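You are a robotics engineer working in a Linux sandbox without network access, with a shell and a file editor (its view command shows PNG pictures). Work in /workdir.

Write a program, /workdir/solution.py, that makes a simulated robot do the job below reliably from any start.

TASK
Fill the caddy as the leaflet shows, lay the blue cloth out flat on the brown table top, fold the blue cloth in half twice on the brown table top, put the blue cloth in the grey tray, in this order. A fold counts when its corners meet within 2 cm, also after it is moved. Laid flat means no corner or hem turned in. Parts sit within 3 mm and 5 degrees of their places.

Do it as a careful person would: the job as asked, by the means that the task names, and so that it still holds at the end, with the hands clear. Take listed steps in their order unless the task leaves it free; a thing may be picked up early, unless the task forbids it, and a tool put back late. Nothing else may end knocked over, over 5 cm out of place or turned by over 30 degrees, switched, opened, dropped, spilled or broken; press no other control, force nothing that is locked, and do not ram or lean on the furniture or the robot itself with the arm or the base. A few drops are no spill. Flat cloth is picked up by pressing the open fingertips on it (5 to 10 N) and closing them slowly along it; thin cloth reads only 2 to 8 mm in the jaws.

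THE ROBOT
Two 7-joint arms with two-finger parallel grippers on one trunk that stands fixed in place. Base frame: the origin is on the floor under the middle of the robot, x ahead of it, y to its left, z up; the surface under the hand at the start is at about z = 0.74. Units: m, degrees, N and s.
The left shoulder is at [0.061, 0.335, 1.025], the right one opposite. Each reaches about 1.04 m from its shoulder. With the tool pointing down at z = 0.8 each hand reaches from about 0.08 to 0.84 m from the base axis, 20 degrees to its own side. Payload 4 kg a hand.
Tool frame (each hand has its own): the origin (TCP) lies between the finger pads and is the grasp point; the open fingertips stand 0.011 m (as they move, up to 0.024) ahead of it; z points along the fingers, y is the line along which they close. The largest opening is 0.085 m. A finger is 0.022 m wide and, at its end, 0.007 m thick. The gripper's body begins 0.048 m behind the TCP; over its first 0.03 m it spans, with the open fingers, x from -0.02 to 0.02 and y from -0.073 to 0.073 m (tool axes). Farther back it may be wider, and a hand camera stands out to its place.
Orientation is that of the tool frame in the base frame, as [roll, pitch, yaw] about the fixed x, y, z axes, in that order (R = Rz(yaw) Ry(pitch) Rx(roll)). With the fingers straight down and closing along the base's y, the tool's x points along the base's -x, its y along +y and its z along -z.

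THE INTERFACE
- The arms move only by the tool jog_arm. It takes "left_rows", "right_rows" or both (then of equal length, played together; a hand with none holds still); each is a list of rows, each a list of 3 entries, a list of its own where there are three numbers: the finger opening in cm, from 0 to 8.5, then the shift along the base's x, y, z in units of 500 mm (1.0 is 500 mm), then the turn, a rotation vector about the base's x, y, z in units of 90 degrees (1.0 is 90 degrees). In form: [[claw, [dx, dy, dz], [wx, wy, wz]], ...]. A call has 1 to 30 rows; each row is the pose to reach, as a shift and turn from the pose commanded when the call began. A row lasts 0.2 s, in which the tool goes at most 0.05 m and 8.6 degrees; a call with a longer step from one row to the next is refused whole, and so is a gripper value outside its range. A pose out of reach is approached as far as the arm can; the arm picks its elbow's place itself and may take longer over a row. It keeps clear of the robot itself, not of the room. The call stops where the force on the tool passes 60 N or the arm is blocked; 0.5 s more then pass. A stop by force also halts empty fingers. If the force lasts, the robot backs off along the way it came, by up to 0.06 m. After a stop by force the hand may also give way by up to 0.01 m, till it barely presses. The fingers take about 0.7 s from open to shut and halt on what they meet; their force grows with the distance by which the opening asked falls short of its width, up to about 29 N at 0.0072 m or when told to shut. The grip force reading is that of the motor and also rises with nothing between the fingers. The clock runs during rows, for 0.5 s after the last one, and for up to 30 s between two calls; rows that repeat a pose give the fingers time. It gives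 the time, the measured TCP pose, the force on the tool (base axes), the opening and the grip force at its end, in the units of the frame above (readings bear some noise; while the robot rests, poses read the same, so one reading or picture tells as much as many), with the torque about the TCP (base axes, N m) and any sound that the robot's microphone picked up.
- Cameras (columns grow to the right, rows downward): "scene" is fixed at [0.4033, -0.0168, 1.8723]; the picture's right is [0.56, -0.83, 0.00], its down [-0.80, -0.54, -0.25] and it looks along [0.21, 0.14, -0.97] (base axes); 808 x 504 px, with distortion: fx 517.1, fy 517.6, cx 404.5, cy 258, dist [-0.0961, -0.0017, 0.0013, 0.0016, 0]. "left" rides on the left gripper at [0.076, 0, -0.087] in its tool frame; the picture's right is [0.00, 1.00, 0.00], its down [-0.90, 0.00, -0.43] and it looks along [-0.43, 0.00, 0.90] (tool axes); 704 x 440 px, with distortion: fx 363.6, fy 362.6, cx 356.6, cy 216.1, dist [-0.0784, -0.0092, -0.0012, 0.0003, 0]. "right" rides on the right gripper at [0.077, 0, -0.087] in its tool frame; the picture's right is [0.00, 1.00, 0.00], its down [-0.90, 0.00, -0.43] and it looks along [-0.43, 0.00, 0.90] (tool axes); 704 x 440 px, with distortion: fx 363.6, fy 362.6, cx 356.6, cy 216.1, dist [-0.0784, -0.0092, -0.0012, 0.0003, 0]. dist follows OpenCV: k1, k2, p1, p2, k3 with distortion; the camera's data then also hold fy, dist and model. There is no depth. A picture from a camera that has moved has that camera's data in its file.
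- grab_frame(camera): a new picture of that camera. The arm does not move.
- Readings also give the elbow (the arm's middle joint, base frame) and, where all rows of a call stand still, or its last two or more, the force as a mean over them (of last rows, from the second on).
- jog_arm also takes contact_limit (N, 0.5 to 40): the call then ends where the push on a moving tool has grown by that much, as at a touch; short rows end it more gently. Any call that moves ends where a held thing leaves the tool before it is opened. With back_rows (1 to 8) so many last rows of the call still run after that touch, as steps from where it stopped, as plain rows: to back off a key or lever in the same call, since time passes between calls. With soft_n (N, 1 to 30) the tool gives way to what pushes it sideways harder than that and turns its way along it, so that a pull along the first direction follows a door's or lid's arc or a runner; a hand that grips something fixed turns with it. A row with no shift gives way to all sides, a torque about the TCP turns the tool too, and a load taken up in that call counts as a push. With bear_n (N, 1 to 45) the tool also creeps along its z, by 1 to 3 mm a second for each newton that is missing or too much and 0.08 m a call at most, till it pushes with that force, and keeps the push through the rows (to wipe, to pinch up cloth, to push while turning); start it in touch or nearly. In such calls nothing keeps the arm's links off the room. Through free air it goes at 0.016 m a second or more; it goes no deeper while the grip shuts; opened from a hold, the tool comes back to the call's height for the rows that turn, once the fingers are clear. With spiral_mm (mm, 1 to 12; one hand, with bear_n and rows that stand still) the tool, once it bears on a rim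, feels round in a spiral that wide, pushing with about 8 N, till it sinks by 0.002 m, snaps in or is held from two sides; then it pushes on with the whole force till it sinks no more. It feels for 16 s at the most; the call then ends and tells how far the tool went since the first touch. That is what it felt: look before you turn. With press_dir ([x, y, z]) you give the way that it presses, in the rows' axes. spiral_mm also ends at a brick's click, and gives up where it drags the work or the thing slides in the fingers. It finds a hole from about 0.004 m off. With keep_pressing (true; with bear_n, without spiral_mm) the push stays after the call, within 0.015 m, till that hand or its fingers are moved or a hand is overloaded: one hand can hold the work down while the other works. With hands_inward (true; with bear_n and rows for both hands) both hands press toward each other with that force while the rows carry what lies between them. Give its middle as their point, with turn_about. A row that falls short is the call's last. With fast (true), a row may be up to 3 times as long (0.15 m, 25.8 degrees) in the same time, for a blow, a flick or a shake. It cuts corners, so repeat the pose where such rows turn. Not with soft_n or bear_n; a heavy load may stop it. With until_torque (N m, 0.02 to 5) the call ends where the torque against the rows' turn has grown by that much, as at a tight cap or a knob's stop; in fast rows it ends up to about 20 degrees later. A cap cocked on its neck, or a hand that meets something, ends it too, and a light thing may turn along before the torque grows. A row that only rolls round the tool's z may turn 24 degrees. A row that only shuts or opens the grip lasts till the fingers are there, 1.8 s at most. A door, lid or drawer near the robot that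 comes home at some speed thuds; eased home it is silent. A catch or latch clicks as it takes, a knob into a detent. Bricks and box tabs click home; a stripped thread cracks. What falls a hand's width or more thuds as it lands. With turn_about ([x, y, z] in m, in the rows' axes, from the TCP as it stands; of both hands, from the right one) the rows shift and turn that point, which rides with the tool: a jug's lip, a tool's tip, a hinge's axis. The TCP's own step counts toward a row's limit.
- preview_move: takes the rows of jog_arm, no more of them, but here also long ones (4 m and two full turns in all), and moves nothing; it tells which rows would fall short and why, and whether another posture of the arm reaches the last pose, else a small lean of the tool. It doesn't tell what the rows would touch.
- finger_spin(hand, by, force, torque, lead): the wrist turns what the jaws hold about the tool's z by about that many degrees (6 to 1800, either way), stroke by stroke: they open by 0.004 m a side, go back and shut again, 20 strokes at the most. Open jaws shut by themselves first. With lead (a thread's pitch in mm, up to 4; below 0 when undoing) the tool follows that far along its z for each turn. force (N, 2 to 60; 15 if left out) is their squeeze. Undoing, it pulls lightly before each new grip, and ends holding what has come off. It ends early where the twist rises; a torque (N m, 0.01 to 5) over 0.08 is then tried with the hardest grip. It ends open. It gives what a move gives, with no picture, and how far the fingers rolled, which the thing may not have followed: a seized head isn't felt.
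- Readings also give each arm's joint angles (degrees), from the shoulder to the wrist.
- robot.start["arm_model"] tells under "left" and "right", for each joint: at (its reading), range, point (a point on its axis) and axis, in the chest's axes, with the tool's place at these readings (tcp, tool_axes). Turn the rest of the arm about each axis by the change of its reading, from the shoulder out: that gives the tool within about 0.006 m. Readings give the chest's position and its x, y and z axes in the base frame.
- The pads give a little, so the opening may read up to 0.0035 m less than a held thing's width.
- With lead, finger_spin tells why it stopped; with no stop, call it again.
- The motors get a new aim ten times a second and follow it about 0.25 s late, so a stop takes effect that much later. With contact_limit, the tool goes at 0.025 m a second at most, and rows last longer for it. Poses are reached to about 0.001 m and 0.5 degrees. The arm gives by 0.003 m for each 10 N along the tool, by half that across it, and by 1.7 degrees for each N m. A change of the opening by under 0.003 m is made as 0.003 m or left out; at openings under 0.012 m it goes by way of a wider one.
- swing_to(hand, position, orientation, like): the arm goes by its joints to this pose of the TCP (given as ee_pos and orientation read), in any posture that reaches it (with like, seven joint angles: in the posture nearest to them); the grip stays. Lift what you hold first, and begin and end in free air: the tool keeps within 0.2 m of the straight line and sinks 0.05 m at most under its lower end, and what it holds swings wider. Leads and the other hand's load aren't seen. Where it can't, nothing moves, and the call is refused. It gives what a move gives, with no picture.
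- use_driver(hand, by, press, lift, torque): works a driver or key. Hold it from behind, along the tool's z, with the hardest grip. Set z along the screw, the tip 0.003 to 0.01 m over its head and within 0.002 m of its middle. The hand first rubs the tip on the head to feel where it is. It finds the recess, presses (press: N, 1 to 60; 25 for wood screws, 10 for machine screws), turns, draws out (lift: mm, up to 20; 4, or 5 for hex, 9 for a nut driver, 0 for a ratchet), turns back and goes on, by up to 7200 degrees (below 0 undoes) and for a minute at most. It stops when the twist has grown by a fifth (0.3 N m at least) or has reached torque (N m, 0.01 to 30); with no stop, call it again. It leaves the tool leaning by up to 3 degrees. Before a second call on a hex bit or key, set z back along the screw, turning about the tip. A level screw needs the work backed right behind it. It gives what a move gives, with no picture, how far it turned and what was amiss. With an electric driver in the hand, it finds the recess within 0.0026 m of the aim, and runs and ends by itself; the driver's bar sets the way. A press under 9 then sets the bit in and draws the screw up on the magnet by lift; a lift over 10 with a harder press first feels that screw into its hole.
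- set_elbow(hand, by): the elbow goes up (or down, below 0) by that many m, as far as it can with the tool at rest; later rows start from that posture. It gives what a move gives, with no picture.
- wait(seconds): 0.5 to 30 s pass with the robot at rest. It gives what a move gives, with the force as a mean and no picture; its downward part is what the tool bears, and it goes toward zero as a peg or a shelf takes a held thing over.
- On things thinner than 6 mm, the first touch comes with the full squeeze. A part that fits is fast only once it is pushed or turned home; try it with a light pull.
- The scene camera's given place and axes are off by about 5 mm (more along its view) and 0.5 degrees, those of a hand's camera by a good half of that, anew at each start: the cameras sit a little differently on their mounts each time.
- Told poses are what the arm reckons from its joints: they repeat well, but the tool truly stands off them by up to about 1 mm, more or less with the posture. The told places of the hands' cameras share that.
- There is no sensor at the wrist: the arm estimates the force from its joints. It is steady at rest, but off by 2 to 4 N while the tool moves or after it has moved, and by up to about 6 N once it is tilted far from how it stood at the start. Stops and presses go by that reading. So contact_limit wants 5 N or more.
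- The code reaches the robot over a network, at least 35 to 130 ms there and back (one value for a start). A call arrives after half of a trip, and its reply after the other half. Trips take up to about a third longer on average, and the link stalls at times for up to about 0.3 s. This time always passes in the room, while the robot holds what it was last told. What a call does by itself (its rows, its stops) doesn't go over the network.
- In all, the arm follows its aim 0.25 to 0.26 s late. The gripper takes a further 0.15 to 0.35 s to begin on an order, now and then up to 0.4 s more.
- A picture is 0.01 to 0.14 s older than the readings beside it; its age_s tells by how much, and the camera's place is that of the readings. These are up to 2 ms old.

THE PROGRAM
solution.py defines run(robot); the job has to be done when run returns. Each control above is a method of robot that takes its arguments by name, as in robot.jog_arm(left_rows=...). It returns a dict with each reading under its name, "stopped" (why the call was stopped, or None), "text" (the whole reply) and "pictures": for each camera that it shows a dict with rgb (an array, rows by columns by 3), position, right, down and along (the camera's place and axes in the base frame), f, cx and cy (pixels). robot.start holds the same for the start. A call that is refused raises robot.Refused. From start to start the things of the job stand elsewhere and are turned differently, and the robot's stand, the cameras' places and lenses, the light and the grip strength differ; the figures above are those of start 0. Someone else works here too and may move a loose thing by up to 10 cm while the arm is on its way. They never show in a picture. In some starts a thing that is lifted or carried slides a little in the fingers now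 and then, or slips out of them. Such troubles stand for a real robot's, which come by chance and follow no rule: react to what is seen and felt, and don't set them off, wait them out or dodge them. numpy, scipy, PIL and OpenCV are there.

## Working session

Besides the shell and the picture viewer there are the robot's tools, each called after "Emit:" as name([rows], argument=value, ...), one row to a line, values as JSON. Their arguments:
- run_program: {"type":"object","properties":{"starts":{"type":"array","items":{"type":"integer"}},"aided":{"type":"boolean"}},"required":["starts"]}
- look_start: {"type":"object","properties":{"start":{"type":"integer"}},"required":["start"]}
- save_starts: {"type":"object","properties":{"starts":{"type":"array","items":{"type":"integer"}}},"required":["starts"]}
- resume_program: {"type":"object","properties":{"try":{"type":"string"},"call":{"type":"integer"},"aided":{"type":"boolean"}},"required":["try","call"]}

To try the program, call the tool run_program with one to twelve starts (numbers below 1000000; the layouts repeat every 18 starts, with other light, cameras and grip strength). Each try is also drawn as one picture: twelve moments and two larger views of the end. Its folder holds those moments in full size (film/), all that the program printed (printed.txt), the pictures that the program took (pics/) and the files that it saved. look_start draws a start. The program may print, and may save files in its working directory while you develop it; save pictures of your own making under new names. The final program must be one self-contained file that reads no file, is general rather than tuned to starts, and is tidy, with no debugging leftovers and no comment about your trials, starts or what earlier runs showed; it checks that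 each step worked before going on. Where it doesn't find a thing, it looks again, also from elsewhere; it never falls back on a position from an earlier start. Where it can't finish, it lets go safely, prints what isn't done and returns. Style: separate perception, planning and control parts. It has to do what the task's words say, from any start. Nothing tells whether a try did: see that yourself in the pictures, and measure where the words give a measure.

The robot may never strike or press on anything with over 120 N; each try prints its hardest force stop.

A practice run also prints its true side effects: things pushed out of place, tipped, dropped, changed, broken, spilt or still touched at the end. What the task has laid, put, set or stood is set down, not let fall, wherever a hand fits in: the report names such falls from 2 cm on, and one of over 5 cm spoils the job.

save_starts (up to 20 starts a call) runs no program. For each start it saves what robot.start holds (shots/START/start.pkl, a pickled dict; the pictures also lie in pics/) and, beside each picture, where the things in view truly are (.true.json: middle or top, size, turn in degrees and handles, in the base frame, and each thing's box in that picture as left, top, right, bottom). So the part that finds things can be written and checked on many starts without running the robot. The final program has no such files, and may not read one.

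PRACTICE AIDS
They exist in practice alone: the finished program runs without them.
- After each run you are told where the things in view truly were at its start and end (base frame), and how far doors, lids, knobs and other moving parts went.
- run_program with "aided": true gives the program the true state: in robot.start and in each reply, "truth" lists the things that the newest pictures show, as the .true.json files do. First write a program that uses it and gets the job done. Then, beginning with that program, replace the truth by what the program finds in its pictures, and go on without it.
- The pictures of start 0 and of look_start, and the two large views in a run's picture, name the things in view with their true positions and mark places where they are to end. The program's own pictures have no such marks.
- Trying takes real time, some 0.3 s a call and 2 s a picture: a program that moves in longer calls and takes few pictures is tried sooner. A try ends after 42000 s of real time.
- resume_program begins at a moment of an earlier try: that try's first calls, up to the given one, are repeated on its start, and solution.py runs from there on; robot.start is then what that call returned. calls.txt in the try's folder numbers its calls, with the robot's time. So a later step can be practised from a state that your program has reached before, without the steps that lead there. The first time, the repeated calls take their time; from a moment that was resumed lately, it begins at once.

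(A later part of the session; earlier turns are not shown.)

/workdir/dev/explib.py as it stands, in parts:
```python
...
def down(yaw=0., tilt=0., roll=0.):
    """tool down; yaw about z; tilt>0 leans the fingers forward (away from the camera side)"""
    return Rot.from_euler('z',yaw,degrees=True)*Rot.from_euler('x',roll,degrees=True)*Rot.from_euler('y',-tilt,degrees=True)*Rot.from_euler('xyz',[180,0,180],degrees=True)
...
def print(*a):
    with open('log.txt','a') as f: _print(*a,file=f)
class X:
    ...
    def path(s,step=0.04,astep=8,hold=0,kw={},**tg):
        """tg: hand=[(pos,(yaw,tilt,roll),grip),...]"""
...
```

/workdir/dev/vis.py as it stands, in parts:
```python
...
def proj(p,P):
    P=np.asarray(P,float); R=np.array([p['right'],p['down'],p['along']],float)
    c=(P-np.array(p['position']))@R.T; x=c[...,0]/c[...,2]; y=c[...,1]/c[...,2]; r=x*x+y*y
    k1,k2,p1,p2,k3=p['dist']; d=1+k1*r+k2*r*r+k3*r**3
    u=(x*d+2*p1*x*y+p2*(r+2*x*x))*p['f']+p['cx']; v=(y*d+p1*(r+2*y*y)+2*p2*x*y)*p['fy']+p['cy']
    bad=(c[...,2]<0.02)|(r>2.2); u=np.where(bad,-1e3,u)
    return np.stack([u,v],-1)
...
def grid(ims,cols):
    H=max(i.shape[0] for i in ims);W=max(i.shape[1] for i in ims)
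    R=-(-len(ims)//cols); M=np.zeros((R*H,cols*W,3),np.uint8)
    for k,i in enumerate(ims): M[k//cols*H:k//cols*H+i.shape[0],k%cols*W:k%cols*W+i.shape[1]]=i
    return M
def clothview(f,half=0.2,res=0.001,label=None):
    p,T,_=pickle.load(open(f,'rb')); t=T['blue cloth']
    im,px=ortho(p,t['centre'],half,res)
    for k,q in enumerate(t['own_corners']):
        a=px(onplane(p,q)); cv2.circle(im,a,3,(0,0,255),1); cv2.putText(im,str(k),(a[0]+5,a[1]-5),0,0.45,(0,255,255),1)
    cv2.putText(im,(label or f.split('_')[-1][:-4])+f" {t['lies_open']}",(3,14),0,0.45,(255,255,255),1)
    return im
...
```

View /workdir/tmp/a.png

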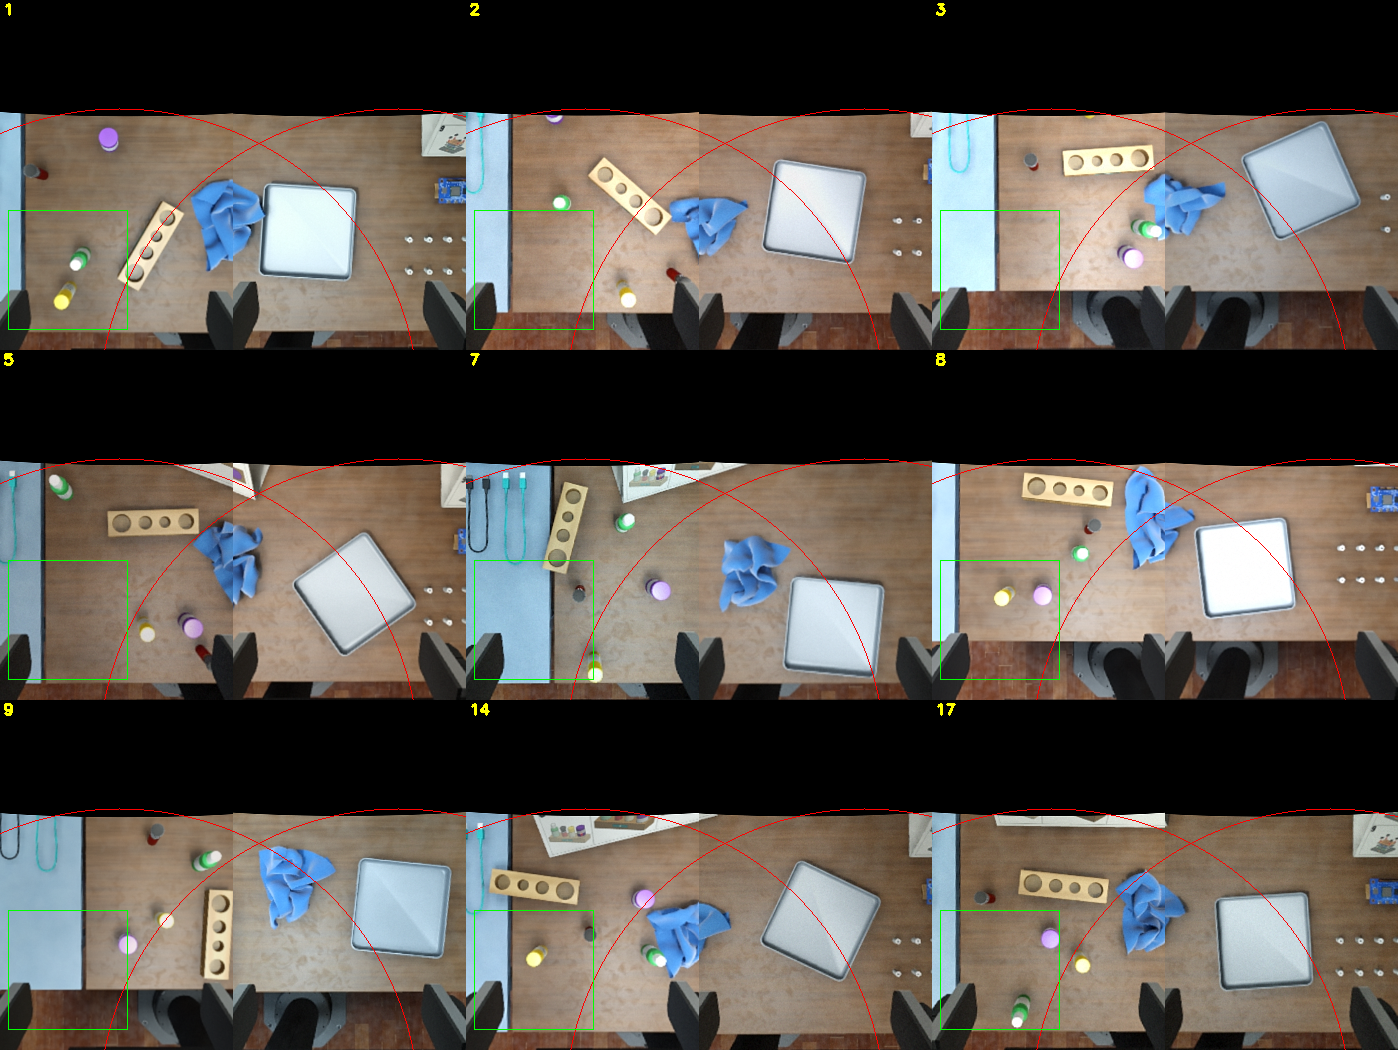

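```bash
cd /workdir
mkdir -p src; cat > src/00_head.py <<'EOF'
"""Fill the cleaning caddy, spread the blue cloth, fold it twice and put it in the grey tray.

Parts: geometry, perception (pictures to places), planning (places to poses),
control (poses to motion) and the job that ties them together.
Units are metres, degrees and newtons in the base frame; jaw openings are in cm.
"""
import itertools
import math
from dataclasses import dataclass, replace

import cv2
import numpy as np
from scipy import ndimage
from scipy.optimize import least_squares
from scipy.spatial.transform import Rotation

HANDS = ("left", "right")
TABLE = 0.74                # height of the table top
TIP = 0.024                 # nearly shut fingertips stand this far ahead of the TCP
TOUCH = TABLE + TIP         # TCP height at which they meet the table
OPEN = 8.5
SHOULDER = {"left": np.array([0.061, 0.335, 1.025]), "right": np.array([0.061, -0.335, 1.025])}
UPPER_ARM, FOREARM, HAND_LENGTH = 0.421, 0.314, 0.31
CAMERA_IN_TOOL = np.array([0.076, 0.0, -0.087])


class Trouble(Exception):
    """A step that did not work."""


EOF
cat > src/10_geom.py <<'EOF'
# ---------------------------------------------------------------- geometry

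POINTING_DOWN = Rotation.from_euler("xyz", [180, 0, 180], degrees=True)


def norm(v):
    return float(np.linalg.norm(v))


def unit(v):
    v = np.asarray(v, float)
    return v / max(norm(v), 1e-9)


def direction(angle):
    return np.array([math.cos(math.radians(angle)), math.sin(math.radians(angle))])


def bearing(v):
    return math.degrees(math.atan2(v[1], v[0]))


def leftward(v):
    return np.array([-v[1], v[0]])


def nearest_angle(angle, to, period=360.0):
    return to + (angle - to + period / 2) % period - period / 2


def at(xy, z):
    return np.array([xy[0], xy[1], z], float)


@dataclass(frozen=True, eq=False)
class Pose:
    """A tool pose. yaw is the way the hand's camera looks, and is not wrapped;
    lean is the way and the angle by which the fingers swing out from straight down."""
    pos: np.ndarray
    yaw: float
    lean: tuple = (0.0, 0.0)

    @property
    def rotation(self):
        swing = Rotation.from_rotvec([self.lean[1], -self.lean[0], 0.0], degrees=True)
        return swing * Rotation.from_euler("z", self.yaw, degrees=True) * POINTING_DOWN

    @property
    def xy(self):
        return self.pos[:2]

    def at_height(self, z):
        return replace(self, pos=at(self.pos, z))

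    def shifted(self, by):
        return replace(self, pos=self.pos + np.pad(np.asarray(by, float), (0, 3 - len(by))))

    def toward(self, other, share):
        lean = np.add(self.lean, share * np.subtract(other.lean, self.lean))
        return Pose(self.pos + share * (other.pos - self.pos), self.yaw + share * (other.yaw - self.yaw), tuple(lean))

    def turn_to(self, other):
        return math.hypot(other.yaw - self.yaw, norm(np.subtract(other.lean, self.lean)))


def pose_of(pos, rotation, yaw_near):
    along = rotation.apply([0, 0, 1.0])
    lean = unit(along[:2]) * math.degrees(math.acos(min(1.0, -along[2])))
    rest = Pose(pos, 0.0, tuple(lean)).rotation.inv() * rotation
    return Pose(np.array(pos, float), nearest_angle(-rest.as_rotvec(degrees=True)[2], yaw_near), tuple(lean))


EOF
cat > src/40_reach.py <<'EOF'
# ---------------------------------------------------------------- planning: reach

def free_yaw(hand, xy):
    """The yaw at which the last wrist joint stands in the middle of its range."""
    return bearing(np.asarray(xy)[:2] - SHOULDER[hand][:2]) - 180.0


def reach_margin(hand, pose):
    """Roughly how far (m) the pose lies inside what the arm can do with its elbow up."""
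    along = pose.rotation.apply([0, 0, 1.0])
    wrist = pose.pos - HAND_LENGTH * along - SHOULDER[hand]
    span = norm(wrist)
    if not 0.26 < span < 0.72:
        return min(span - 0.26, 0.72 - span)
    out = wrist / span
    up = unit(np.array([0, 0, 1.0]) - out[2] * out)
    ahead = (UPPER_ARM ** 2 - FOREARM ** 2 + span ** 2) / (2 * span)
    elbow = ahead * out + math.sqrt(UPPER_ARM ** 2 - ahead ** 2) * up
    bend = math.degrees(math.acos(np.clip(unit(wrist - elbow) @ along, -1, 1)))
    twist = abs(pose.yaw - free_yaw(hand, pose.pos))
    return min(span - 0.26, 0.72 - span, (112 - bend) * 0.003, (152 - twist) * 0.003)


def within_reach(hand, pose):
    """The pose, leant away from the shoulder as far as the arm needs."""
    outward = unit(pose.xy - SHOULDER[hand][:2])
    for extra in range(0, 42, 2):
        leant = replace(pose, lean=tuple(np.add(pose.lean, extra * outward)))
        if reach_margin(hand, replace(leant, yaw=free_yaw(hand, pose.pos))) > 0:
            break
    return leant


def tool_pose(hand, pos, yaw, period=360.0):
    """Fingers down at pos, with the whole turns (or half turns) of yaw that suit the wrist."""
    return Pose(np.array(pos, float), nearest_angle(yaw, free_yaw(hand, pos), period))


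EOF
cat > src/60_control.py <<'EOF'
# ---------------------------------------------------------------- control

class Arms:
    """Moves both arms along poses and keeps their latest readings."""

    def __init__(self, robot):
        self.robot = robot
        self.reading = robot.start
        self.jaws = {h: min(OPEN, 100 * self.opening(h)) if self.opening(h) > 0.012 else 0.0 for h in HANDS}

    def pose(self, hand):
        pos = self.reading[hand + "_ee_pos"]
        rotation = Rotation.from_euler("xyz", self.reading[hand + "_orientation"], degrees=True)
        last_joint = self.reading[hand + "_joint angles"][6]
        return pose_of(pos, rotation, free_yaw(hand, pos) + (last_joint if hand == "right" else -last_joint))

    def opening(self, hand):
        return self.reading[hand + "_opening"]

    def force(self, hand):
        return np.array(self.reading[hand + "_force"])

    def jog(self, rows, **options):
        """One call; rows gives each hand's (pose, jaws) row by row. Returns why it stopped."""
        arguments = {}
        for hand, steps in rows.items():
            now = self.pose(hand)
            back = now.rotation.inv()
            arguments[hand + "_rows"] = [[float(jaws), ((pose.pos - now.pos) / 0.5).tolist(),
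                                          ((pose.rotation * back).as_rotvec(degrees=True) / 90).tolist()]
                                         for pose, jaws in steps]
            self.jaws[hand] = steps[-1][1]
        self.reading = self.robot.jog_arm(**arguments, **options)
        return self.reading["stopped"]

    def follow(self, paths, jaws=None, step=0.04, turn=8.0, hold=0, **options):
        """Takes the hands through their waypoints in step with each other. Returns why it stopped."""
        jaws = {h: self.jaws[h] if jaws is None else jaws for h in paths}
        legs = max(map(len, paths.values()))
        paths = {h: [self.pose(h), *p] + [p[-1]] * (legs - len(p)) for h, p in paths.items()}
        rows = {h: [] for h in paths}
        for i in range(legs):
            count = max(math.ceil(max(norm(p[i + 1].pos - p[i].pos) / step, p[i].turn_to(p[i + 1]) / turn, 1e-6))
                        for p in paths.values())
            for h, p in paths.items():
                rows[h] += [p[i].toward(p[i + 1], (k + 1) / count) for k in range(count)]
        rows = {h: r + r[-1:] * hold for h, r in rows.items()}
        total, done = max(map(len, rows.values())), 0
        while done < total:
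            end = min(total, done + 30)
            for h, r in rows.items():
                now = self.pose(h)
                end = next((k for k in range(done + 1, end) if now.turn_to(r[k]) > 170), end)
            stopped = self.jog({h: [(p, jaws[h]) for p in r[done:end]] for h, r in rows.items()}, **options)
            if stopped:
                return stopped
            for h, r in rows.items():
                if norm(r[end - 1].pos - self.pose(h).pos) > 0.012 or r[end - 1].turn_to(self.pose(h)) > 5:
                    return f"the {h} arm fell short"
            done = end
        return None

    def go(self, paths, **options):
        """As follow, for moves that have to arrive."""
        stopped = self.follow(paths, **options)
        if stopped:
            raise Trouble(stopped)

    def set_jaws(self, hands, jaws):
        self.jog({h: [(self.pose(h), jaws)] for h in hands})

    def pinch(self, hands, push=7.0):
        """Presses the open fingertips on what lies under them and closes them slowly along it."""
        rows = {}
        for h in hands:
            here, wide = self.pose(h), self.jaws[h]
            openings = [wide] * 4 + list(np.linspace(wide, 0, 9)[1:]) + [0.0] * 3
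            # A hair's shift from row to row keeps each row to its usual 0.2 s.
            rows[h] = [(here.shifted([0.00015 * (k % 2)]), jaws) for k, jaws in enumerate(openings)]
        self.jog(rows, bear_n=push)


EOF
cat > dev/x2.py <<'EOF'
import pickle, time
def log(*a):
    with open('log.txt','a') as f: print(*a,file=f)
class X(Arms):
    def __init__(s,robot):
        super().__init__(robot); s.T={}; s.t0=time.time(); s.upd(robot.start); s.calls=0
    def upd(s,r):
        for t in r.get('truth',[]): s.T[t['name']]=t
    def jog(s,rows,**o):
        r=super().jog(rows,**o); s.upd(s.reading); s.calls+=1
        if r: log('STOP',r)
        return r
    def say(s,tag,hs=HANDS):
        L=s.reading
        log(tag,'#',s.calls,'t',L['t'],'rt',round(time.time()-s.t0),*[f"|{h[0]} {s.pose(h).pos.round(3).tolist()} {s.pose(h).yaw:.0f} F{L[h+'_force']} o{L[h+'_opening']}" for h in hs])
        t=s.T.get('blue cloth')
        if t: log('    ',(np.array(t['own_corners'])*1000-[0,0,740]).round().astype(int).tolist(),t.get('lies_open'),t.get('top_z'))
    def snap(s,cam,name):
        r=s.robot.grab_frame(camera=cam); p=r['pictures'][cam]; s.upd(r); s.calls+=1
        pickle.dump((p,dict(s.T),{k:v for k,v in s.reading.items() if k not in('pictures','truth')}),open(f'{name}.pkl','wb')); return p
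    def corners(s): return np.array(s.T['blue cloth']['own_corners'])
    def P(s,xy,z,yaw): return Pose(at(xy,z),yaw)
    def look(s,name,z=1.05):
        c=s.T['blue cloth']['centre']
        s.go({h:[s.pose(h).at_height(max(0.86,s.pose(h).pos[2])),Pose(np.array([c[0],c[1]+dy,z]),yaw)] for h,dy,yaw in(('left',0.17,-90),('right',-0.17,-270))},jaws=8.5)
        s.snap('left',name+'l'); s.snap('right',name+'r'); s.say(name,[])
EOF
cat > dev/e7.py <<'EOF'
def run(robot):
    x=X(robot); P=x.P; x.snap('scene','s0'); t=x.T['cloth tray']; c=np.array(t['top'][:2]); a=(t['yaw']+45)%90-45
    p=c-0.105*direction(a)
    x.go(dict(left=[P([0.42,0.3],0.95,-180)],right=[P(p,0.85,-270+a),P(p,0.773,-270+a)]),jaws=3)
    x.set_jaws(['right'],0); x.go(dict(right=[P([0.66,-0.17],0.773,-270)])); x.set_jaws(['right'],3)
    x.go(dict(right=[P([0.66,-0.17],0.86,-270)]))
    C=x.corners()[:,:2]
    pa=C[2]+[0.014,0.0125]; pb=np.array([C[1][0]-0.03,-0.07+0.002])
    x.go(dict(left=[P([0.35,0.1],0.95,-180),P(pa,0.85,-180),P(pa,0.766,-180)],right=[P(pb,0.9,-220),P(pb,0.85,-180),P(pb,0.766,-180)]),jaws=3.5); x.say('down')
    for k,gs in enumerate(([3.5]*4,[3,2.5,2,2],[1.6,1.2,1.2],[0.6,0,0,0])):
        x.jog({h:[(x.pose(h).shifted([0.00015*(i%2)]),g) for i,g in enumerate(gs)] for h in HANDS},bear_n=7)
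        x.snap('left',f'l{k}'); x.snap('right',f'r{k}'); x.say(f'c{k}')
    s=np.array([0,-0.11])
    x.go({h:[P(q,0.775,-180),P(q+s,0.775,-180),P(q+s,0.768,-180)] for h,q in zip(HANDS,(pa,pb))},step=0.02); x.say('dragged')
    x.set_jaws(HANDS,3.5); x.snap('left','l4'); x.snap('right','r4')
    x.go({h:[x.pose(h).at_height(0.86)] for h in HANDS}); x.go(dict(left=[P([0.35,0.1],0.95,-130)],right=[P([0.55,-0.25],0.95,-220)]))
    x.look('a')
EOF
cat > dev/ex.sh <<'EOF'
cat src/00_head.py src/10_geom.py src/40_reach.py src/60_control.py dev/x2.py dev/$1.py > solution.py; python3 -m py_compile solution.py
EOF
sh dev/ex.sh e7; python3 - <<'EOF'
exec(open('/workdir/solution.py').read())
p=Pose(np.zeros(3),-200,(10,-20)); q=pose_of(p.pos,p.rotation,-180); print(q.yaw,q.lean,p.rotation.apply([0,0,1]),Pose(np.zeros(3),-90).rotation.apply(CAMERA_IN_TOOL))
EOF
```

```text
-200.0 (np.float64(9.999999999999984), np.float64(-19.999999999999982)) [ 0.17013606 -0.34027212 -0.92480733] [-2.75298171e-17  7.60000000e-02  8.70000000e-02]
```

Emit:
resume_program(try="runs/006_start17", call=30, aided=true)

```text
start 17: the program ran to its end; ended at 104 s after 28 calls; force stops 0; side effects: none; picture: runs/008_start17/film.png
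truly, at the start (base frame, m): cleaning caddy middle [0.591, 0.309, 0.755], turned 84.0 degrees; screen cleaner middle [0.315, 0.405, 0.791], turned -58.0 degrees; dusting brush middle [0.564, 0.484, 0.783], turned 49.0 degrees; swab tube middle [0.424, 0.272, 0.782], turned -29.0 degrees; putty tub middle [0.474, 0.339, 0.769], turned 178.0 degrees; blue cloth middle [0.524, 0.104, 0.758], its own corners [[0.426, 0.16, 0.75], [0.46, 0.113, 0.741], [0.545, 0.004, 0.741], [0.573, 0.146, 0.753]], 26% lying open; brown table top top [0.64, -0.18, 0.74], turned -90.0 degrees; cloth tray top [0.463, -0.182, 0.744], turned -86.0 degrees; grey tray middle [0.463, -0.182, 0.752], turned -86.0 degrees; teal patch lead middle [0.608, 0.653, 0.743]; white spacer middle [0.465, -0.36, 0.751], turned -90.0 degrees; caddy leaflet middle [0.834, 0.257, 0.873], turned -91.0 degrees; teal plug middle [0.718, 0.633, 0.746], turned -90.0 degrees; white spacer middle [0.39, -0.36, 0.751], turned -90.0 degrees; white spacer middle [0.465, -0.406, 0.751], turned -90.0 degrees; teal plug middle [0.718, 0.673, 0.746], turned -90.0 degrees
truly, at the end (base frame, m): cleaning caddy middle [0.595, 0.309, 0.755], turned 86.0 degrees; screen cleaner middle [0.315, 0.405, 0.791], turned -58.0 degrees; dusting brush middle [0.564, 0.484, 0.783], turned 49.0 degrees; swab tube middle [0.424, 0.272, 0.782], turned -29.0 degrees; putty tub middle [0.474, 0.339, 0.769], turned 178.0 degrees; blue cloth middle [0.412, -0.056, 0.742], its own corners [[0.547, 0.103, 0.748], [0.553, -0.175, 0.754], [0.283, -0.202, 0.741], [0.262, 0.064, 0.748]], 94% lying open; brown table top top [0.64, -0.18, 0.74], turned -90.0 degrees; cloth tray top [0.766, -0.171, 0.744], turned -90.0 degrees; white spacer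 middle [0.39, -0.36, 0.751], turned -90.0 degrees; white spacer middle [0.465, -0.36, 0.751], turned -90.0 degrees; white spacer middle [0.39, -0.406, 0.751], turned -90.0 degrees; white spacer middle [0.465, -0.406, 0.751], turned -90.0 degrees; white spacer middle [0.39, -0.452, 0.751], turned -90.0 degrees; white spacer middle [0.465, -0.452, 0.751], turned -90.0 degrees; white spacer middle [0.39, -0.498, 0.751], turned -90.0 degrees; white spacer middle [0.465, -0.498, 0.751], turned -90.0 degrees
```

```bash
cd /workdir; d=$(ls -d runs/008*); cat $d/log.txt; tail -n1 $d/calls.txt; rm -f tmp/a.png; cat >> dev/vis.py <<'EOF'
def raw(f): return np.ascontiguousarray(pickle.load(open(f,'rb'))[0]['rgb'][...,::-1])
def stack(parts):
    W=max(p.shape[1] for p in parts); return np.vstack([np.pad(p,((0,0),(0,W-p.shape[1]),(0,0))) for p in parts])
EOF
python3 - <<EOF
import sys; sys.path.insert(0,'dev')
from vis import *
d='$d'
ims=[raw(f'{d}/{h}{k}.pkl')[190:430,236:476] for h in 'lr' for k in range(5)]
cv2.imwrite('tmp/a.png',stack([grid(ims,5),grid([clothview(d+f'/a{h}.pkl',0.2,0.001) for h in 'lr'],2)]))
EOF
```

```text
down # 7 t 79.1 rt 54 |l [0.303, -0.078, 0.766] -180 F[-0.1, 0.5, 1.5] o0.0352 |r [0.529, -0.069, 0.767] -180 F[1.0, -0.6, 0.6] o0.0348
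     [[560, 212, 15], [559, -64, 13], [289, -90, 1], [277, 192, 8]] 0.95 0.755
c0 # 10 t 80.5 rt 70 |l [0.303, -0.079, 0.764] -180 F[-0.9, 0.2, 7.2] o0.0355 |r [0.53, -0.068, 0.764] -180 F[0.3, -1.1, 7.3] o0.0352
     [[560, 212, 15], [559, -63, 13], [288, -91, 1], [277, 192, 8]] 0.96 0.755
c1 # 13 t 83.2 rt 96 |l [0.304, -0.078, 0.765] -180 F[0.5, 2.5, 7.6] o0.0185 |r [0.531, -0.066, 0.765] -180 F[0.2, 1.4, 7.2] o0.016
     [[560, 212, 8], [558, -65, 16], [292, -88, 0], [274, 184, 6]] 0.95 0.756
c2 # 16 t 85.0 rt 118 |l [0.304, -0.078, 0.766] -180 F[-0.4, 1.2, 7.4] o0.0105 |r [0.531, -0.066, 0.765] -180 F[-0.4, 1.4, 7.5] o0.0105
     [[558, 210, 7], [556, -66, 17], [292, -84, 0], [272, 179, 6]] 0.93 0.757
c3 # 19 t 91.8 rt 201 |l [0.304, -0.078, 0.765] -180 F[0.4, 1.5, 6.5] o0.002 |r [0.531, -0.068, 0.765] -180 F[-0.5, -1.7, 6.9] o0.0045
     [[555, 207, 8], [557, -63, 17], [292, -81, 0], [270, 173, 6]] 0.91 0.758
dragged # 20 t 94.2 rt 228 |l [0.302, -0.188, 0.766] -180 F[-1.3, -1.6, 4.4] o0.002 |r [0.528, -0.178, 0.766] -180 F[-0.3, -0.2, 4.4] o0.0015
     [[548, 103, 7], [558, -167, 14], [290, -190, 1], [262, 64, 8]] 0.93 0.76
a # 28 t 104.2 rt 276
     [[547, 103, 8], [553, -175, 14], [283, -202, 1], [262, 64, 8]] 0.94 0.754
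58 104.4 s grab_frame
```

View /workdir/tmp/a.png

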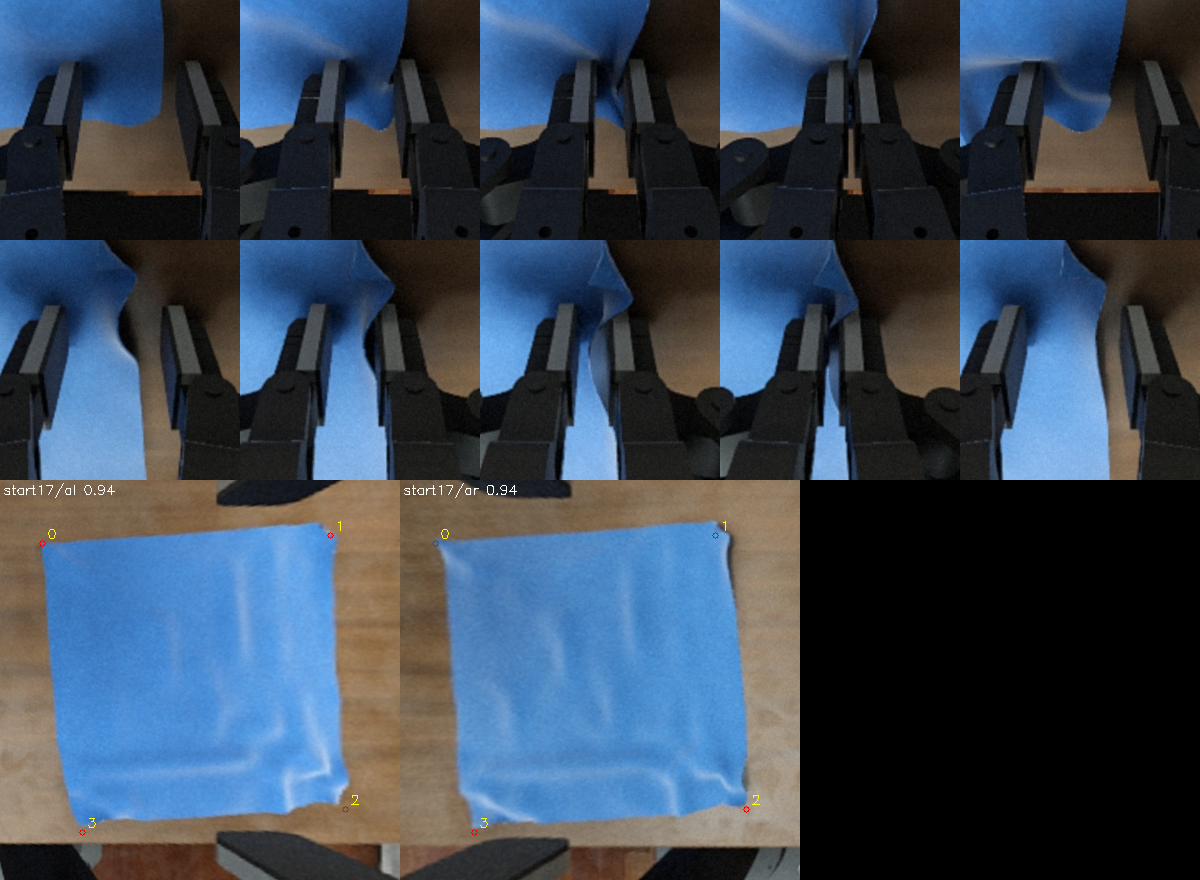

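```bash
cd /workdir; python3 - <<'EOF'
s=open('src/60_control.py').read()
s=s.replace("openings = [wide] * 4 + list(np.linspace(wide, 0, 9)[1:]) + [0.0] * 3","openings = [wide] * 3 + list(np.arange(wide - 0.5, 1.25, -0.5)) + [0.0] * 3")
open('src/60_control.py','w').write(s)
EOF
cat > dev/e8.py <<'EOF'
def run(robot):
    x=X(robot); P=x.P; x.snap('scene','s0'); C=x.corners()[:,:2]
    # fold left -> right: left hand takes corner 3 to 2, right hand corner 0 to 1
    s=unit(C[2]+C[1]-C[3]-C[0]); e=unit(C[0]-C[3]); yaw=bearing(e)-180
    A={'left':dict(p=C[3]+0.008*s+0.012*e,y=yaw,q=C[2]-0.015*s+0.012*e,y2=yaw),
       'right':dict(p=C[0]+0.012*s-0.012*e,y=yaw-45,q=C[1]-0.012*s-0.012*e,y2=yaw+45)}
    x.go({h:[P(a['p'],0.9,a['y']),P(a['p'],0.8,a['y']),P(a['p'],0.767,a['y'])] for h,a in A.items()},jaws=3.2)
    x.snap('left','l0'); x.snap('right','r0')
    x.pinch(HANDS); x.say('pinch'); x.snap('left','l1'); x.snap('right','r1')
    def arc(a): return [P(a['p']+f*(a['q']-a['p']),TOUCH+z,a['y']+f*(a['y2']-a['y'])) for f,z in ((0.03,0.02),(0.35,0.105),(0.6,0.11),(0.95,0.035),(1,0.007))]
    x.go({h:arc(a) for h,a in A.items()},step=0.025); x.say('over'); x.snap('left','l2'); x.snap('right','r2')
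    x.set_jaws(HANDS,3.2); x.say('open'); x.snap('left','l3'); x.snap('right','r3')
    x.go({h:[x.pose(h).shifted([*(0.03*s),0.003]),x.pose(h).shifted([*(0.04*s),0.06])] for h in HANDS},step=0.02); x.say('away'); x.snap('left','l4'); x.snap('right','r4')
    x.go(dict(left=[P([0.35,0.1],0.95,-130)],right=[P([0.55,-0.25],0.95,-220)]))
    x.look('a')
EOF
sh dev/ex.sh e8; cat > dev/show.py <<'EOF'
import sys,os; sys.path.insert(0,'dev')
from vis import *
d=sys.argv[1]; half=float(sys.argv[2]) if len(sys.argv)>2 else 0.17
def one(f):
    p,T,_=pickle.load(open(f,'rb')); im=np.ascontiguousarray(p['rgb'][...,::-1])
    for k,q in enumerate(proj(p,T['blue cloth']['own_corners'])):
        a=tuple(int(v) for v in q); cv2.circle(im,a,2,(0,0,255),1); cv2.putText(im,str(k),(a[0]+4,a[1]-4),0,0.4,(0,255,255),1)
    return im[130:370,236:476]
n=max(k for k in range(9) if os.path.exists(f'{d}/l{k}.pkl'))+1
parts=[grid([one(f'{d}/{h}{k}.pkl') for h in 'lr' for k in range(n)],n)]
fs=[f'{d}/{t}{h}.pkl' for t in 'ab' for h in 'lr' if os.path.exists(f'{d}/{t}{h}.pkl')]
if fs: parts.append(grid([clothview(f,half,0.001) for f in fs],len(fs)))
cv2.imwrite('tmp/a.png',stack(parts))
EOF
```

```text
(no output)
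```

Emit:
resume_program(try="runs/008_start17", call=58, aided=true)

```text
start 17: the program ran to its end; ended at 133 s after 20 calls; force stops 0; side effects: none; picture: runs/009_start17/film.png
truly, at the start (base frame, m): cleaning caddy middle [0.591, 0.309, 0.755], turned 84.0 degrees; screen cleaner middle [0.315, 0.405, 0.791], turned -58.0 degrees; dusting brush middle [0.564, 0.484, 0.783], turned 49.0 degrees; swab tube middle [0.424, 0.272, 0.782], turned -29.0 degrees; putty tub middle [0.474, 0.339, 0.769], turned 178.0 degrees; blue cloth middle [0.524, 0.104, 0.758], its own corners [[0.426, 0.16, 0.75], [0.46, 0.113, 0.741], [0.545, 0.004, 0.741], [0.573, 0.146, 0.753]], 26% lying open; brown table top top [0.64, -0.18, 0.74], turned -90.0 degrees; cloth tray top [0.463, -0.182, 0.744], turned -86.0 degrees; grey tray middle [0.463, -0.182, 0.752], turned -86.0 degrees; teal patch lead middle [0.608, 0.653, 0.743]; white spacer middle [0.465, -0.36, 0.751], turned -90.0 degrees; caddy leaflet middle [0.834, 0.257, 0.873], turned -91.0 degrees; teal plug middle [0.718, 0.633, 0.746], turned -90.0 degrees; white spacer middle [0.39, -0.36, 0.751], turned -90.0 degrees; white spacer middle [0.465, -0.406, 0.751], turned -90.0 degrees; teal plug middle [0.718, 0.673, 0.746], turned -90.0 degrees
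truly, at the end (base frame, m): cleaning caddy middle [0.595, 0.309, 0.755], turned 86.0 degrees; screen cleaner middle [0.315, 0.405, 0.791], turned -58.0 degrees; dusting brush middle [0.564, 0.484, 0.783], turned 49.0 degrees; swab tube middle [0.424, 0.272, 0.782], turned -29.0 degrees; putty tub middle [0.474, 0.339, 0.769], turned 178.0 degrees; blue cloth middle [0.4, -0.106, 0.744], its own corners [[0.431, 0.036, 0.745], [0.555, -0.151, 0.751], [0.295, -0.236, 0.741], [0.287, -0.198, 0.755]], 59% lying open; brown table top top [0.64, -0.18, 0.74], turned -90.0 degrees; cloth tray top [0.766, -0.171, 0.744], turned -90.0 degrees; white spacer middle [0.39, -0.36, 0.751], turned -90.0 degrees; white spacer middle [0.465, -0.36, 0.751], turned -90.0 degrees; white spacer middle [0.39, -0.406, 0.751], turned -90.0 degrees; white spacer middle [0.465, -0.406, 0.751], turned -90.0 degrees; white spacer middle [0.39, -0.452, 0.751], turned -90.0 degrees; white spacer middle [0.465, -0.452, 0.751], turned -90.0 degrees; white spacer middle [0.39, -0.498, 0.751], turned -90.0 degrees; white spacer middle [0.465, -0.498, 0.751], turned -90.0 degrees
```

```bash
cd /workdir; d=$(ls -d runs/009*); cat $d/log.txt; tail -n1 $d/calls.txt; rm -f tmp/a.png; python3 dev/show.py $d
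```

```text
pinch # 5 t 117.4 rt 100 |l [0.275, 0.057, 0.765] -172 F[0.2, 1.7, 7.1] o0.002 |r [0.536, 0.091, 0.765] -217 F[-1.1, -0.8, 6.7] o0.0
     [[539, 91, 0], [564, -163, 15], [291, -198, 1], [268, 57, 1]] 0.94 0.755
over # 8 t 121.6 rt 145 |l [0.294, -0.184, 0.77] -172 F[-1.4, 0.7, -0.5] o0.002 |r [0.539, -0.166, 0.766] -128 F[0.0, 0.3, 1.1] o0.0
     [[431, 37, 5], [557, -151, 10], [293, -234, 1], [288, -184, 5]] 0.59 0.772
open # 11 t 123.2 rt 163 |l [0.293, -0.185, 0.77] -172 F[-0.6, 1.1, -1.0] o0.032 |r [0.539, -0.166, 0.766] -128 F[0.0, 0.3, 1.0] o0.032
     [[431, 36, 5], [552, -150, 10], [293, -234, 1], [287, -184, 11]] 0.59 0.771
away # 14 t 125.2 rt 180 |l [0.296, -0.224, 0.83] -172 F[-0.6, -0.4, 0.0] o0.032 |r [0.542, -0.206, 0.826] -128 F[-0.4, -0.9, 0.4] o0.032
     [[431, 36, 5], [555, -151, 11], [295, -236, 1], [287, -198, 15]] 0.59 0.771
a # 20 t 132.3 rt 203
     [[431, 36, 5], [555, -151, 11], [295, -236, 1], [287, -198, 15]] 0.59 0.771
78 132.5 s grab_frame
```

View /workdir/tmp/a.png

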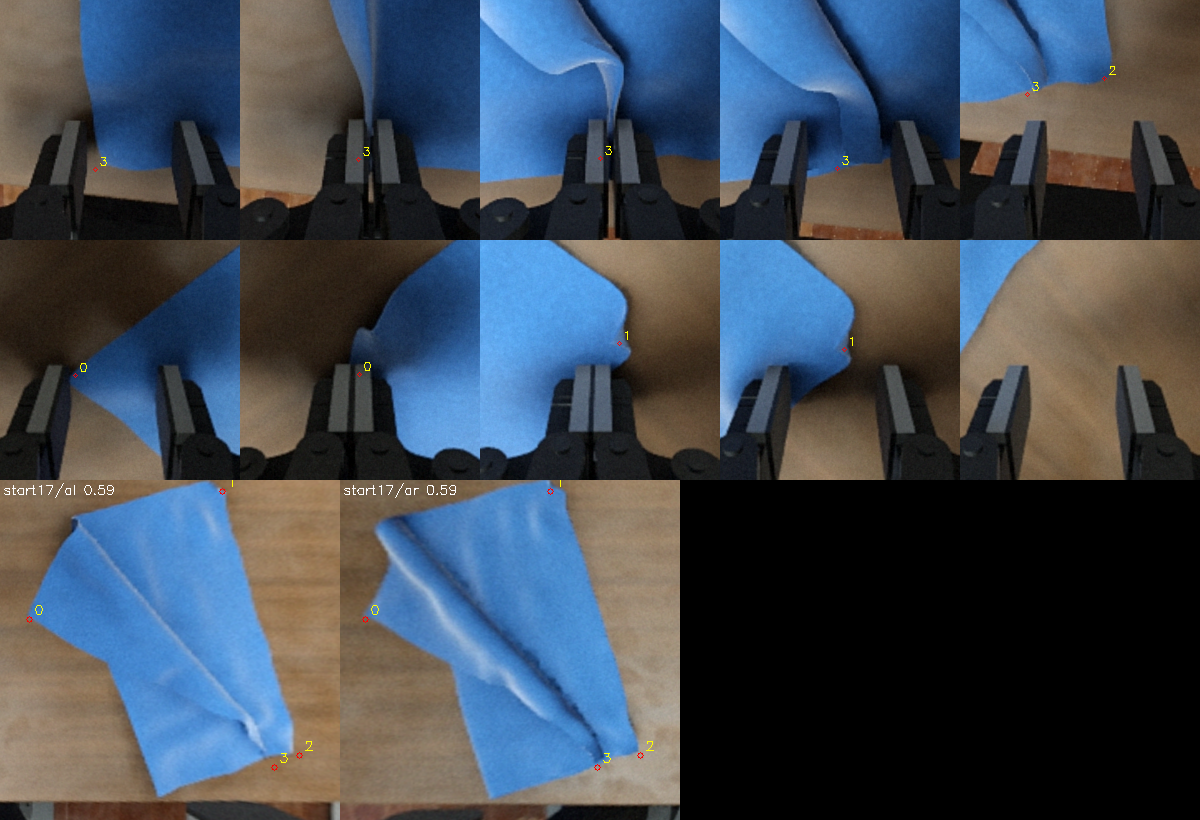

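```bash
cd /workdir; cat > dev/e9.py <<'EOF'
def run(robot):
    x=X(robot); P=x.P; x.snap('scene','s0'); C=x.corners()[:,:2]
    s=unit(C[2]+C[1]-C[3]-C[0]); e=unit(C[0]-C[3]); yaw=bearing(e)-180
    A={'left':dict(p=C[3]+0.004*s+0.012*e,y=yaw,q=C[2]-0.010*s+0.012*e,y2=yaw,g=2.2),
       'right':dict(p=C[0]+0.004*s-0.012*e,y=yaw,q=C[1]-0.010*s-0.012*e,y2=yaw,g=3.2)}
    x.go({h:[P(a['p'],0.9,a['y']),P(a['p'],0.8,a['y'])] for h,a in A.items()},jaws=3.2,turn=20,fast=True,step=0.06)
    x.jog({h:[(P(a['p'],z,a['y']),a['g']) for z in (0.78,0.767,0.767)] for h,a in A.items()})
    x.snap('left','l0'); x.snap('right','r0')
    x.jog({h:[(x.pose(h).shifted([0.00015*(i%2)]),g) for i,g in enumerate([a['g']]*3+list(np.linspace(a['g'],0,6)[1:])+[0]*3)] for h,a in A.items()},bear_n=7)
    x.say('pinch'); x.snap('left','l1'); x.snap('right','r1')
    def arc(a): return [P(a['p']+f*(a['q']-a['p']),TOUCH+z,a['y']+f*(a['y2']-a['y'])) for f,z in ((0.05,0.025),(0.42,0.125),(0.58,0.125),(0.95,0.035),(1,0.007))]
    x.go({h:arc(a) for h,a in A.items()},step=0.025); x.say('over'); x.snap('left','l2'); x.snap('right','r2')
    x.set_jaws(HANDS,3.2); x.say('open'); x.snap('left','l3'); x.snap('right','r3')
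    x.go({h:[x.pose(h).shifted([*(0.01*s),-0.002]),x.pose(h).shifted([*(0.04*s),-0.002]),x.pose(h).shifted([*(0.04*s),0.06])] for h in HANDS},step=0.015); x.say('away'); x.snap('left','l4'); x.snap('right','r4')
    x.go(dict(left=[P([0.35,0.1],0.95,-130)],right=[P([0.55,-0.25],0.95,-220)]),turn=20,fast=True,step=0.1)
    x.look('a')
EOF
sh dev/ex.sh e9
```

```text
(no output)
```

Emit:
resume_program(try="runs/008_start17", call=58, aided=true)

```text
start 17: the program ran to its end; ended at 138 s after 21 calls; force stops 0; side effects: none; picture: runs/010_start17/film.png
truly, at the start (base frame, m): cleaning caddy middle [0.591, 0.309, 0.755], turned 84.0 degrees; screen cleaner middle [0.315, 0.405, 0.791], turned -58.0 degrees; dusting brush middle [0.564, 0.484, 0.783], turned 49.0 degrees; swab tube middle [0.424, 0.272, 0.782], turned -29.0 degrees; putty tub middle [0.474, 0.339, 0.769], turned 178.0 degrees; blue cloth middle [0.524, 0.104, 0.758], its own corners [[0.426, 0.16, 0.75], [0.46, 0.113, 0.741], [0.545, 0.004, 0.741], [0.573, 0.146, 0.753]], 26% lying open; brown table top top [0.64, -0.18, 0.74], turned -90.0 degrees; cloth tray top [0.463, -0.182, 0.744], turned -86.0 degrees; grey tray middle [0.463, -0.182, 0.752], turned -86.0 degrees; teal patch lead middle [0.608, 0.653, 0.743]; white spacer middle [0.465, -0.36, 0.751], turned -90.0 degrees; caddy leaflet middle [0.834, 0.257, 0.873], turned -91.0 degrees; teal plug middle [0.718, 0.633, 0.746], turned -90.0 degrees; white spacer middle [0.39, -0.36, 0.751], turned -90.0 degrees; white spacer middle [0.465, -0.406, 0.751], turned -90.0 degrees; teal plug middle [0.718, 0.673, 0.746], turned -90.0 degrees
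truly, at the end (base frame, m): cleaning caddy middle [0.595, 0.309, 0.755], turned 86.0 degrees; screen cleaner middle [0.315, 0.405, 0.791], turned -58.0 degrees; dusting brush middle [0.564, 0.484, 0.783], turned 49.0 degrees; swab tube middle [0.424, 0.272, 0.782], turned -29.0 degrees; putty tub middle [0.474, 0.339, 0.769], turned 178.0 degrees; blue cloth middle [0.441, -0.128, 0.745], its own corners [[0.554, -0.206, 0.761], [0.553, -0.229, 0.755], [0.274, -0.213, 0.741], [0.412, 0.027, 0.741]], 62% lying open; brown table top top [0.64, -0.18, 0.74], turned -90.0 degrees; cloth tray top [0.766, -0.171, 0.744], turned -90.0 degrees; white spacer middle [0.465, -0.36, 0.751], turned -90.0 degrees; white spacer middle [0.39, -0.36, 0.751], turned -90.0 degrees; white spacer middle [0.465, -0.406, 0.751], turned -90.0 degrees; white spacer middle [0.39, -0.406, 0.751], turned -90.0 degrees; white spacer middle [0.465, -0.452, 0.751], turned -90.0 degrees; white spacer middle [0.39, -0.452, 0.751], turned -90.0 degrees; white spacer middle [0.465, -0.498, 0.751], turned -90.0 degrees; white spacer middle [0.39, -0.498, 0.751], turned -90.0 degrees
```

```bash
cd /workdir; d=$(ls -d runs/010*); cat $d/log.txt; tail -n1 $d/calls.txt; rm -f tmp/a.png; python3 dev/show.py $d
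```

```text
pinch # 6 t 122.5 rt 135 |l [0.274, 0.062, 0.765] -172 F[-2.2, -1.6, 6.8] o0.0 |r [0.536, 0.099, 0.766] -172 F[-2.2, 0.4, 6.9] o0.008
     [[545, 102, 6], [558, -168, 15], [284, -203, 1], [261, 70, 1]] 0.96 0.755
over # 9 t 127.7 rt 180 |l [0.295, -0.189, 0.77] -172 F[-0.3, -0.5, 1.5] o0.0 |r [0.541, -0.166, 0.77] -172 F[-0.4, 2.3, 9.5] o0.0015
     [[549, -165, 11], [554, -188, 14], [274, -196, 1], [405, 45, 1]] 0.61 0.771
open # 12 t 130.2 rt 201 |l [0.295, -0.189, 0.77] -172 F[-0.3, -0.5, 1.4] o0.032 |r [0.541, -0.166, 0.77] -172 F[0.6, 0.9, 0.2] o0.0325
     [[557, -162, 10], [554, -190, 14], [274, -196, 1], [405, 46, 1]] 0.61 0.771
away # 15 t 132.7 rt 219 |l [0.296, -0.229, 0.83] -172 F[-2.3, 1.2, 1.1] o0.032 |r [0.542, -0.208, 0.824] -172 F[-1.5, -0.1, -0.3] o0.0325
     [[554, -206, 21], [553, -229, 15], [274, -213, 1], [412, 27, 1]] 0.62 0.77
a # 21 t 138.1 rt 234
     [[554, -206, 21], [553, -229, 15], [274, -213, 1], [412, 27, 1]] 0.62 0.77
79 138.3 s grab_frame
```

View /workdir/tmp/a.png

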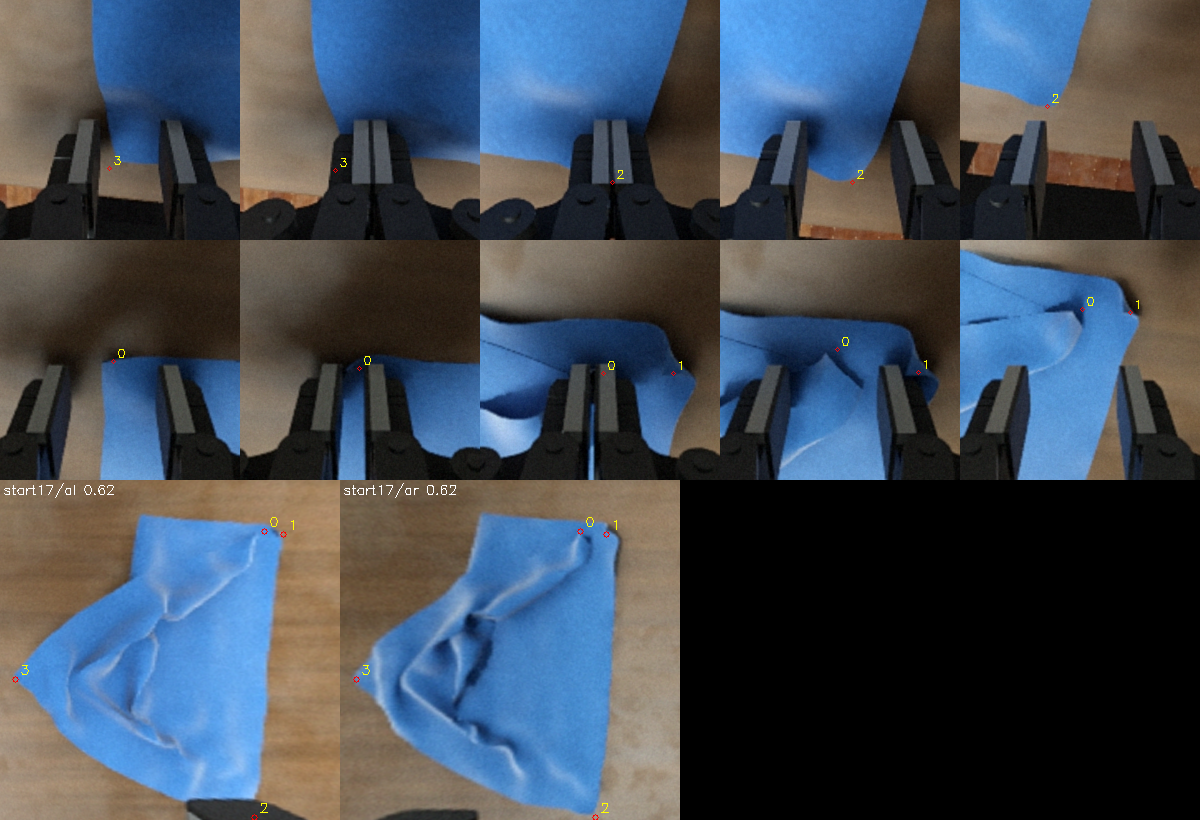

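```bash
cd /workdir; sed -n '60,70p' runs/010_start17/calls.txt | tr '\n' ';'
cat > dev/e10.py <<'EOF'
def run(robot):
    x=X(robot); P=x.P; x.snap('scene','s0'); C=x.corners()[:,:2]
    s=unit(C[2]+C[1]-C[3]-C[0]); e=unit(C[0]-C[3]); yaw=bearing(e)-180; k=0.013
    A={'left':dict(p=C[3]+k*s+k*e,y=yaw-45,q=C[2]-k*s+k*e,y2=yaw+45,g=3.5),
       'right':dict(p=C[0]+k*s-k*e,y=yaw+45,q=C[1]-0.005*s-k*e,y2=yaw,g=3.5)}
    x.go({h:[P(a['p'],0.9,a['y']),P(a['p'],0.8,a['y'])] for h,a in A.items()},jaws=3.5,turn=20,fast=True,step=0.06)
    x.jog({h:[(P(a['p'],z,a['y']),a['g']) for z in (0.78,0.768,0.762,0.762)] for h,a in A.items()}); x.say('press')
    x.snap('left','l0'); x.snap('right','r0')
    x.jog({h:[(x.pose(h).shifted([0,0,dz]),g) for dz,g in zip([0.0006,0,0.0006,0,0.0006,0,0.0006,0,0.003,0.006,0.012],[3,2.5,2,1.5,0,0,0,0,0,0,0])] for h,a in A.items()})
    x.say('pinch'); x.snap('left','l1'); x.snap('right','r1')
    def arc(a): return [P(a['p']+f*(a['q']-a['p']),TOUCH+z,a['y']+f*(a['y2']-a['y'])) for f,z in ((0.05,0.025),(0.42,0.125),(0.58,0.125),(0.95,0.035),(1,0.012))]
    x.go({h:arc(a) for h,a in A.items()},step=0.025); x.say('over'); x.snap('left','l2'); x.snap('right','r2')
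    x.set_jaws(HANDS,3.2); x.say('open'); x.snap('left','l3'); x.snap('right','r3')
    x.go({h:[x.pose(h).shifted([0,0,0.06])] for h in HANDS},step=0.03); x.say('away'); x.snap('left','l4'); x.snap('right','r4')
    x.go(dict(left=[P([0.35,0.1],0.95,-130)],right=[P([0.55,-0.25],0.95,-220)]),turn=20,fast=True,step=0.1)
    x.look('a')
EOF
sh dev/ex.sh e10
```

```text
60 107.7 s jog_arm;61 108.9 s jog_arm;62 109.0 s grab_frame;63 109.1 s grab_frame;64 122.5 s jog_arm;65 122.6 s grab_frame;66 122.7 s grab_frame;67 127.7 s jog_arm;68 127.8 s grab_frame;69 127.9 s grab_frame;70 130.2 s jog_arm;
```

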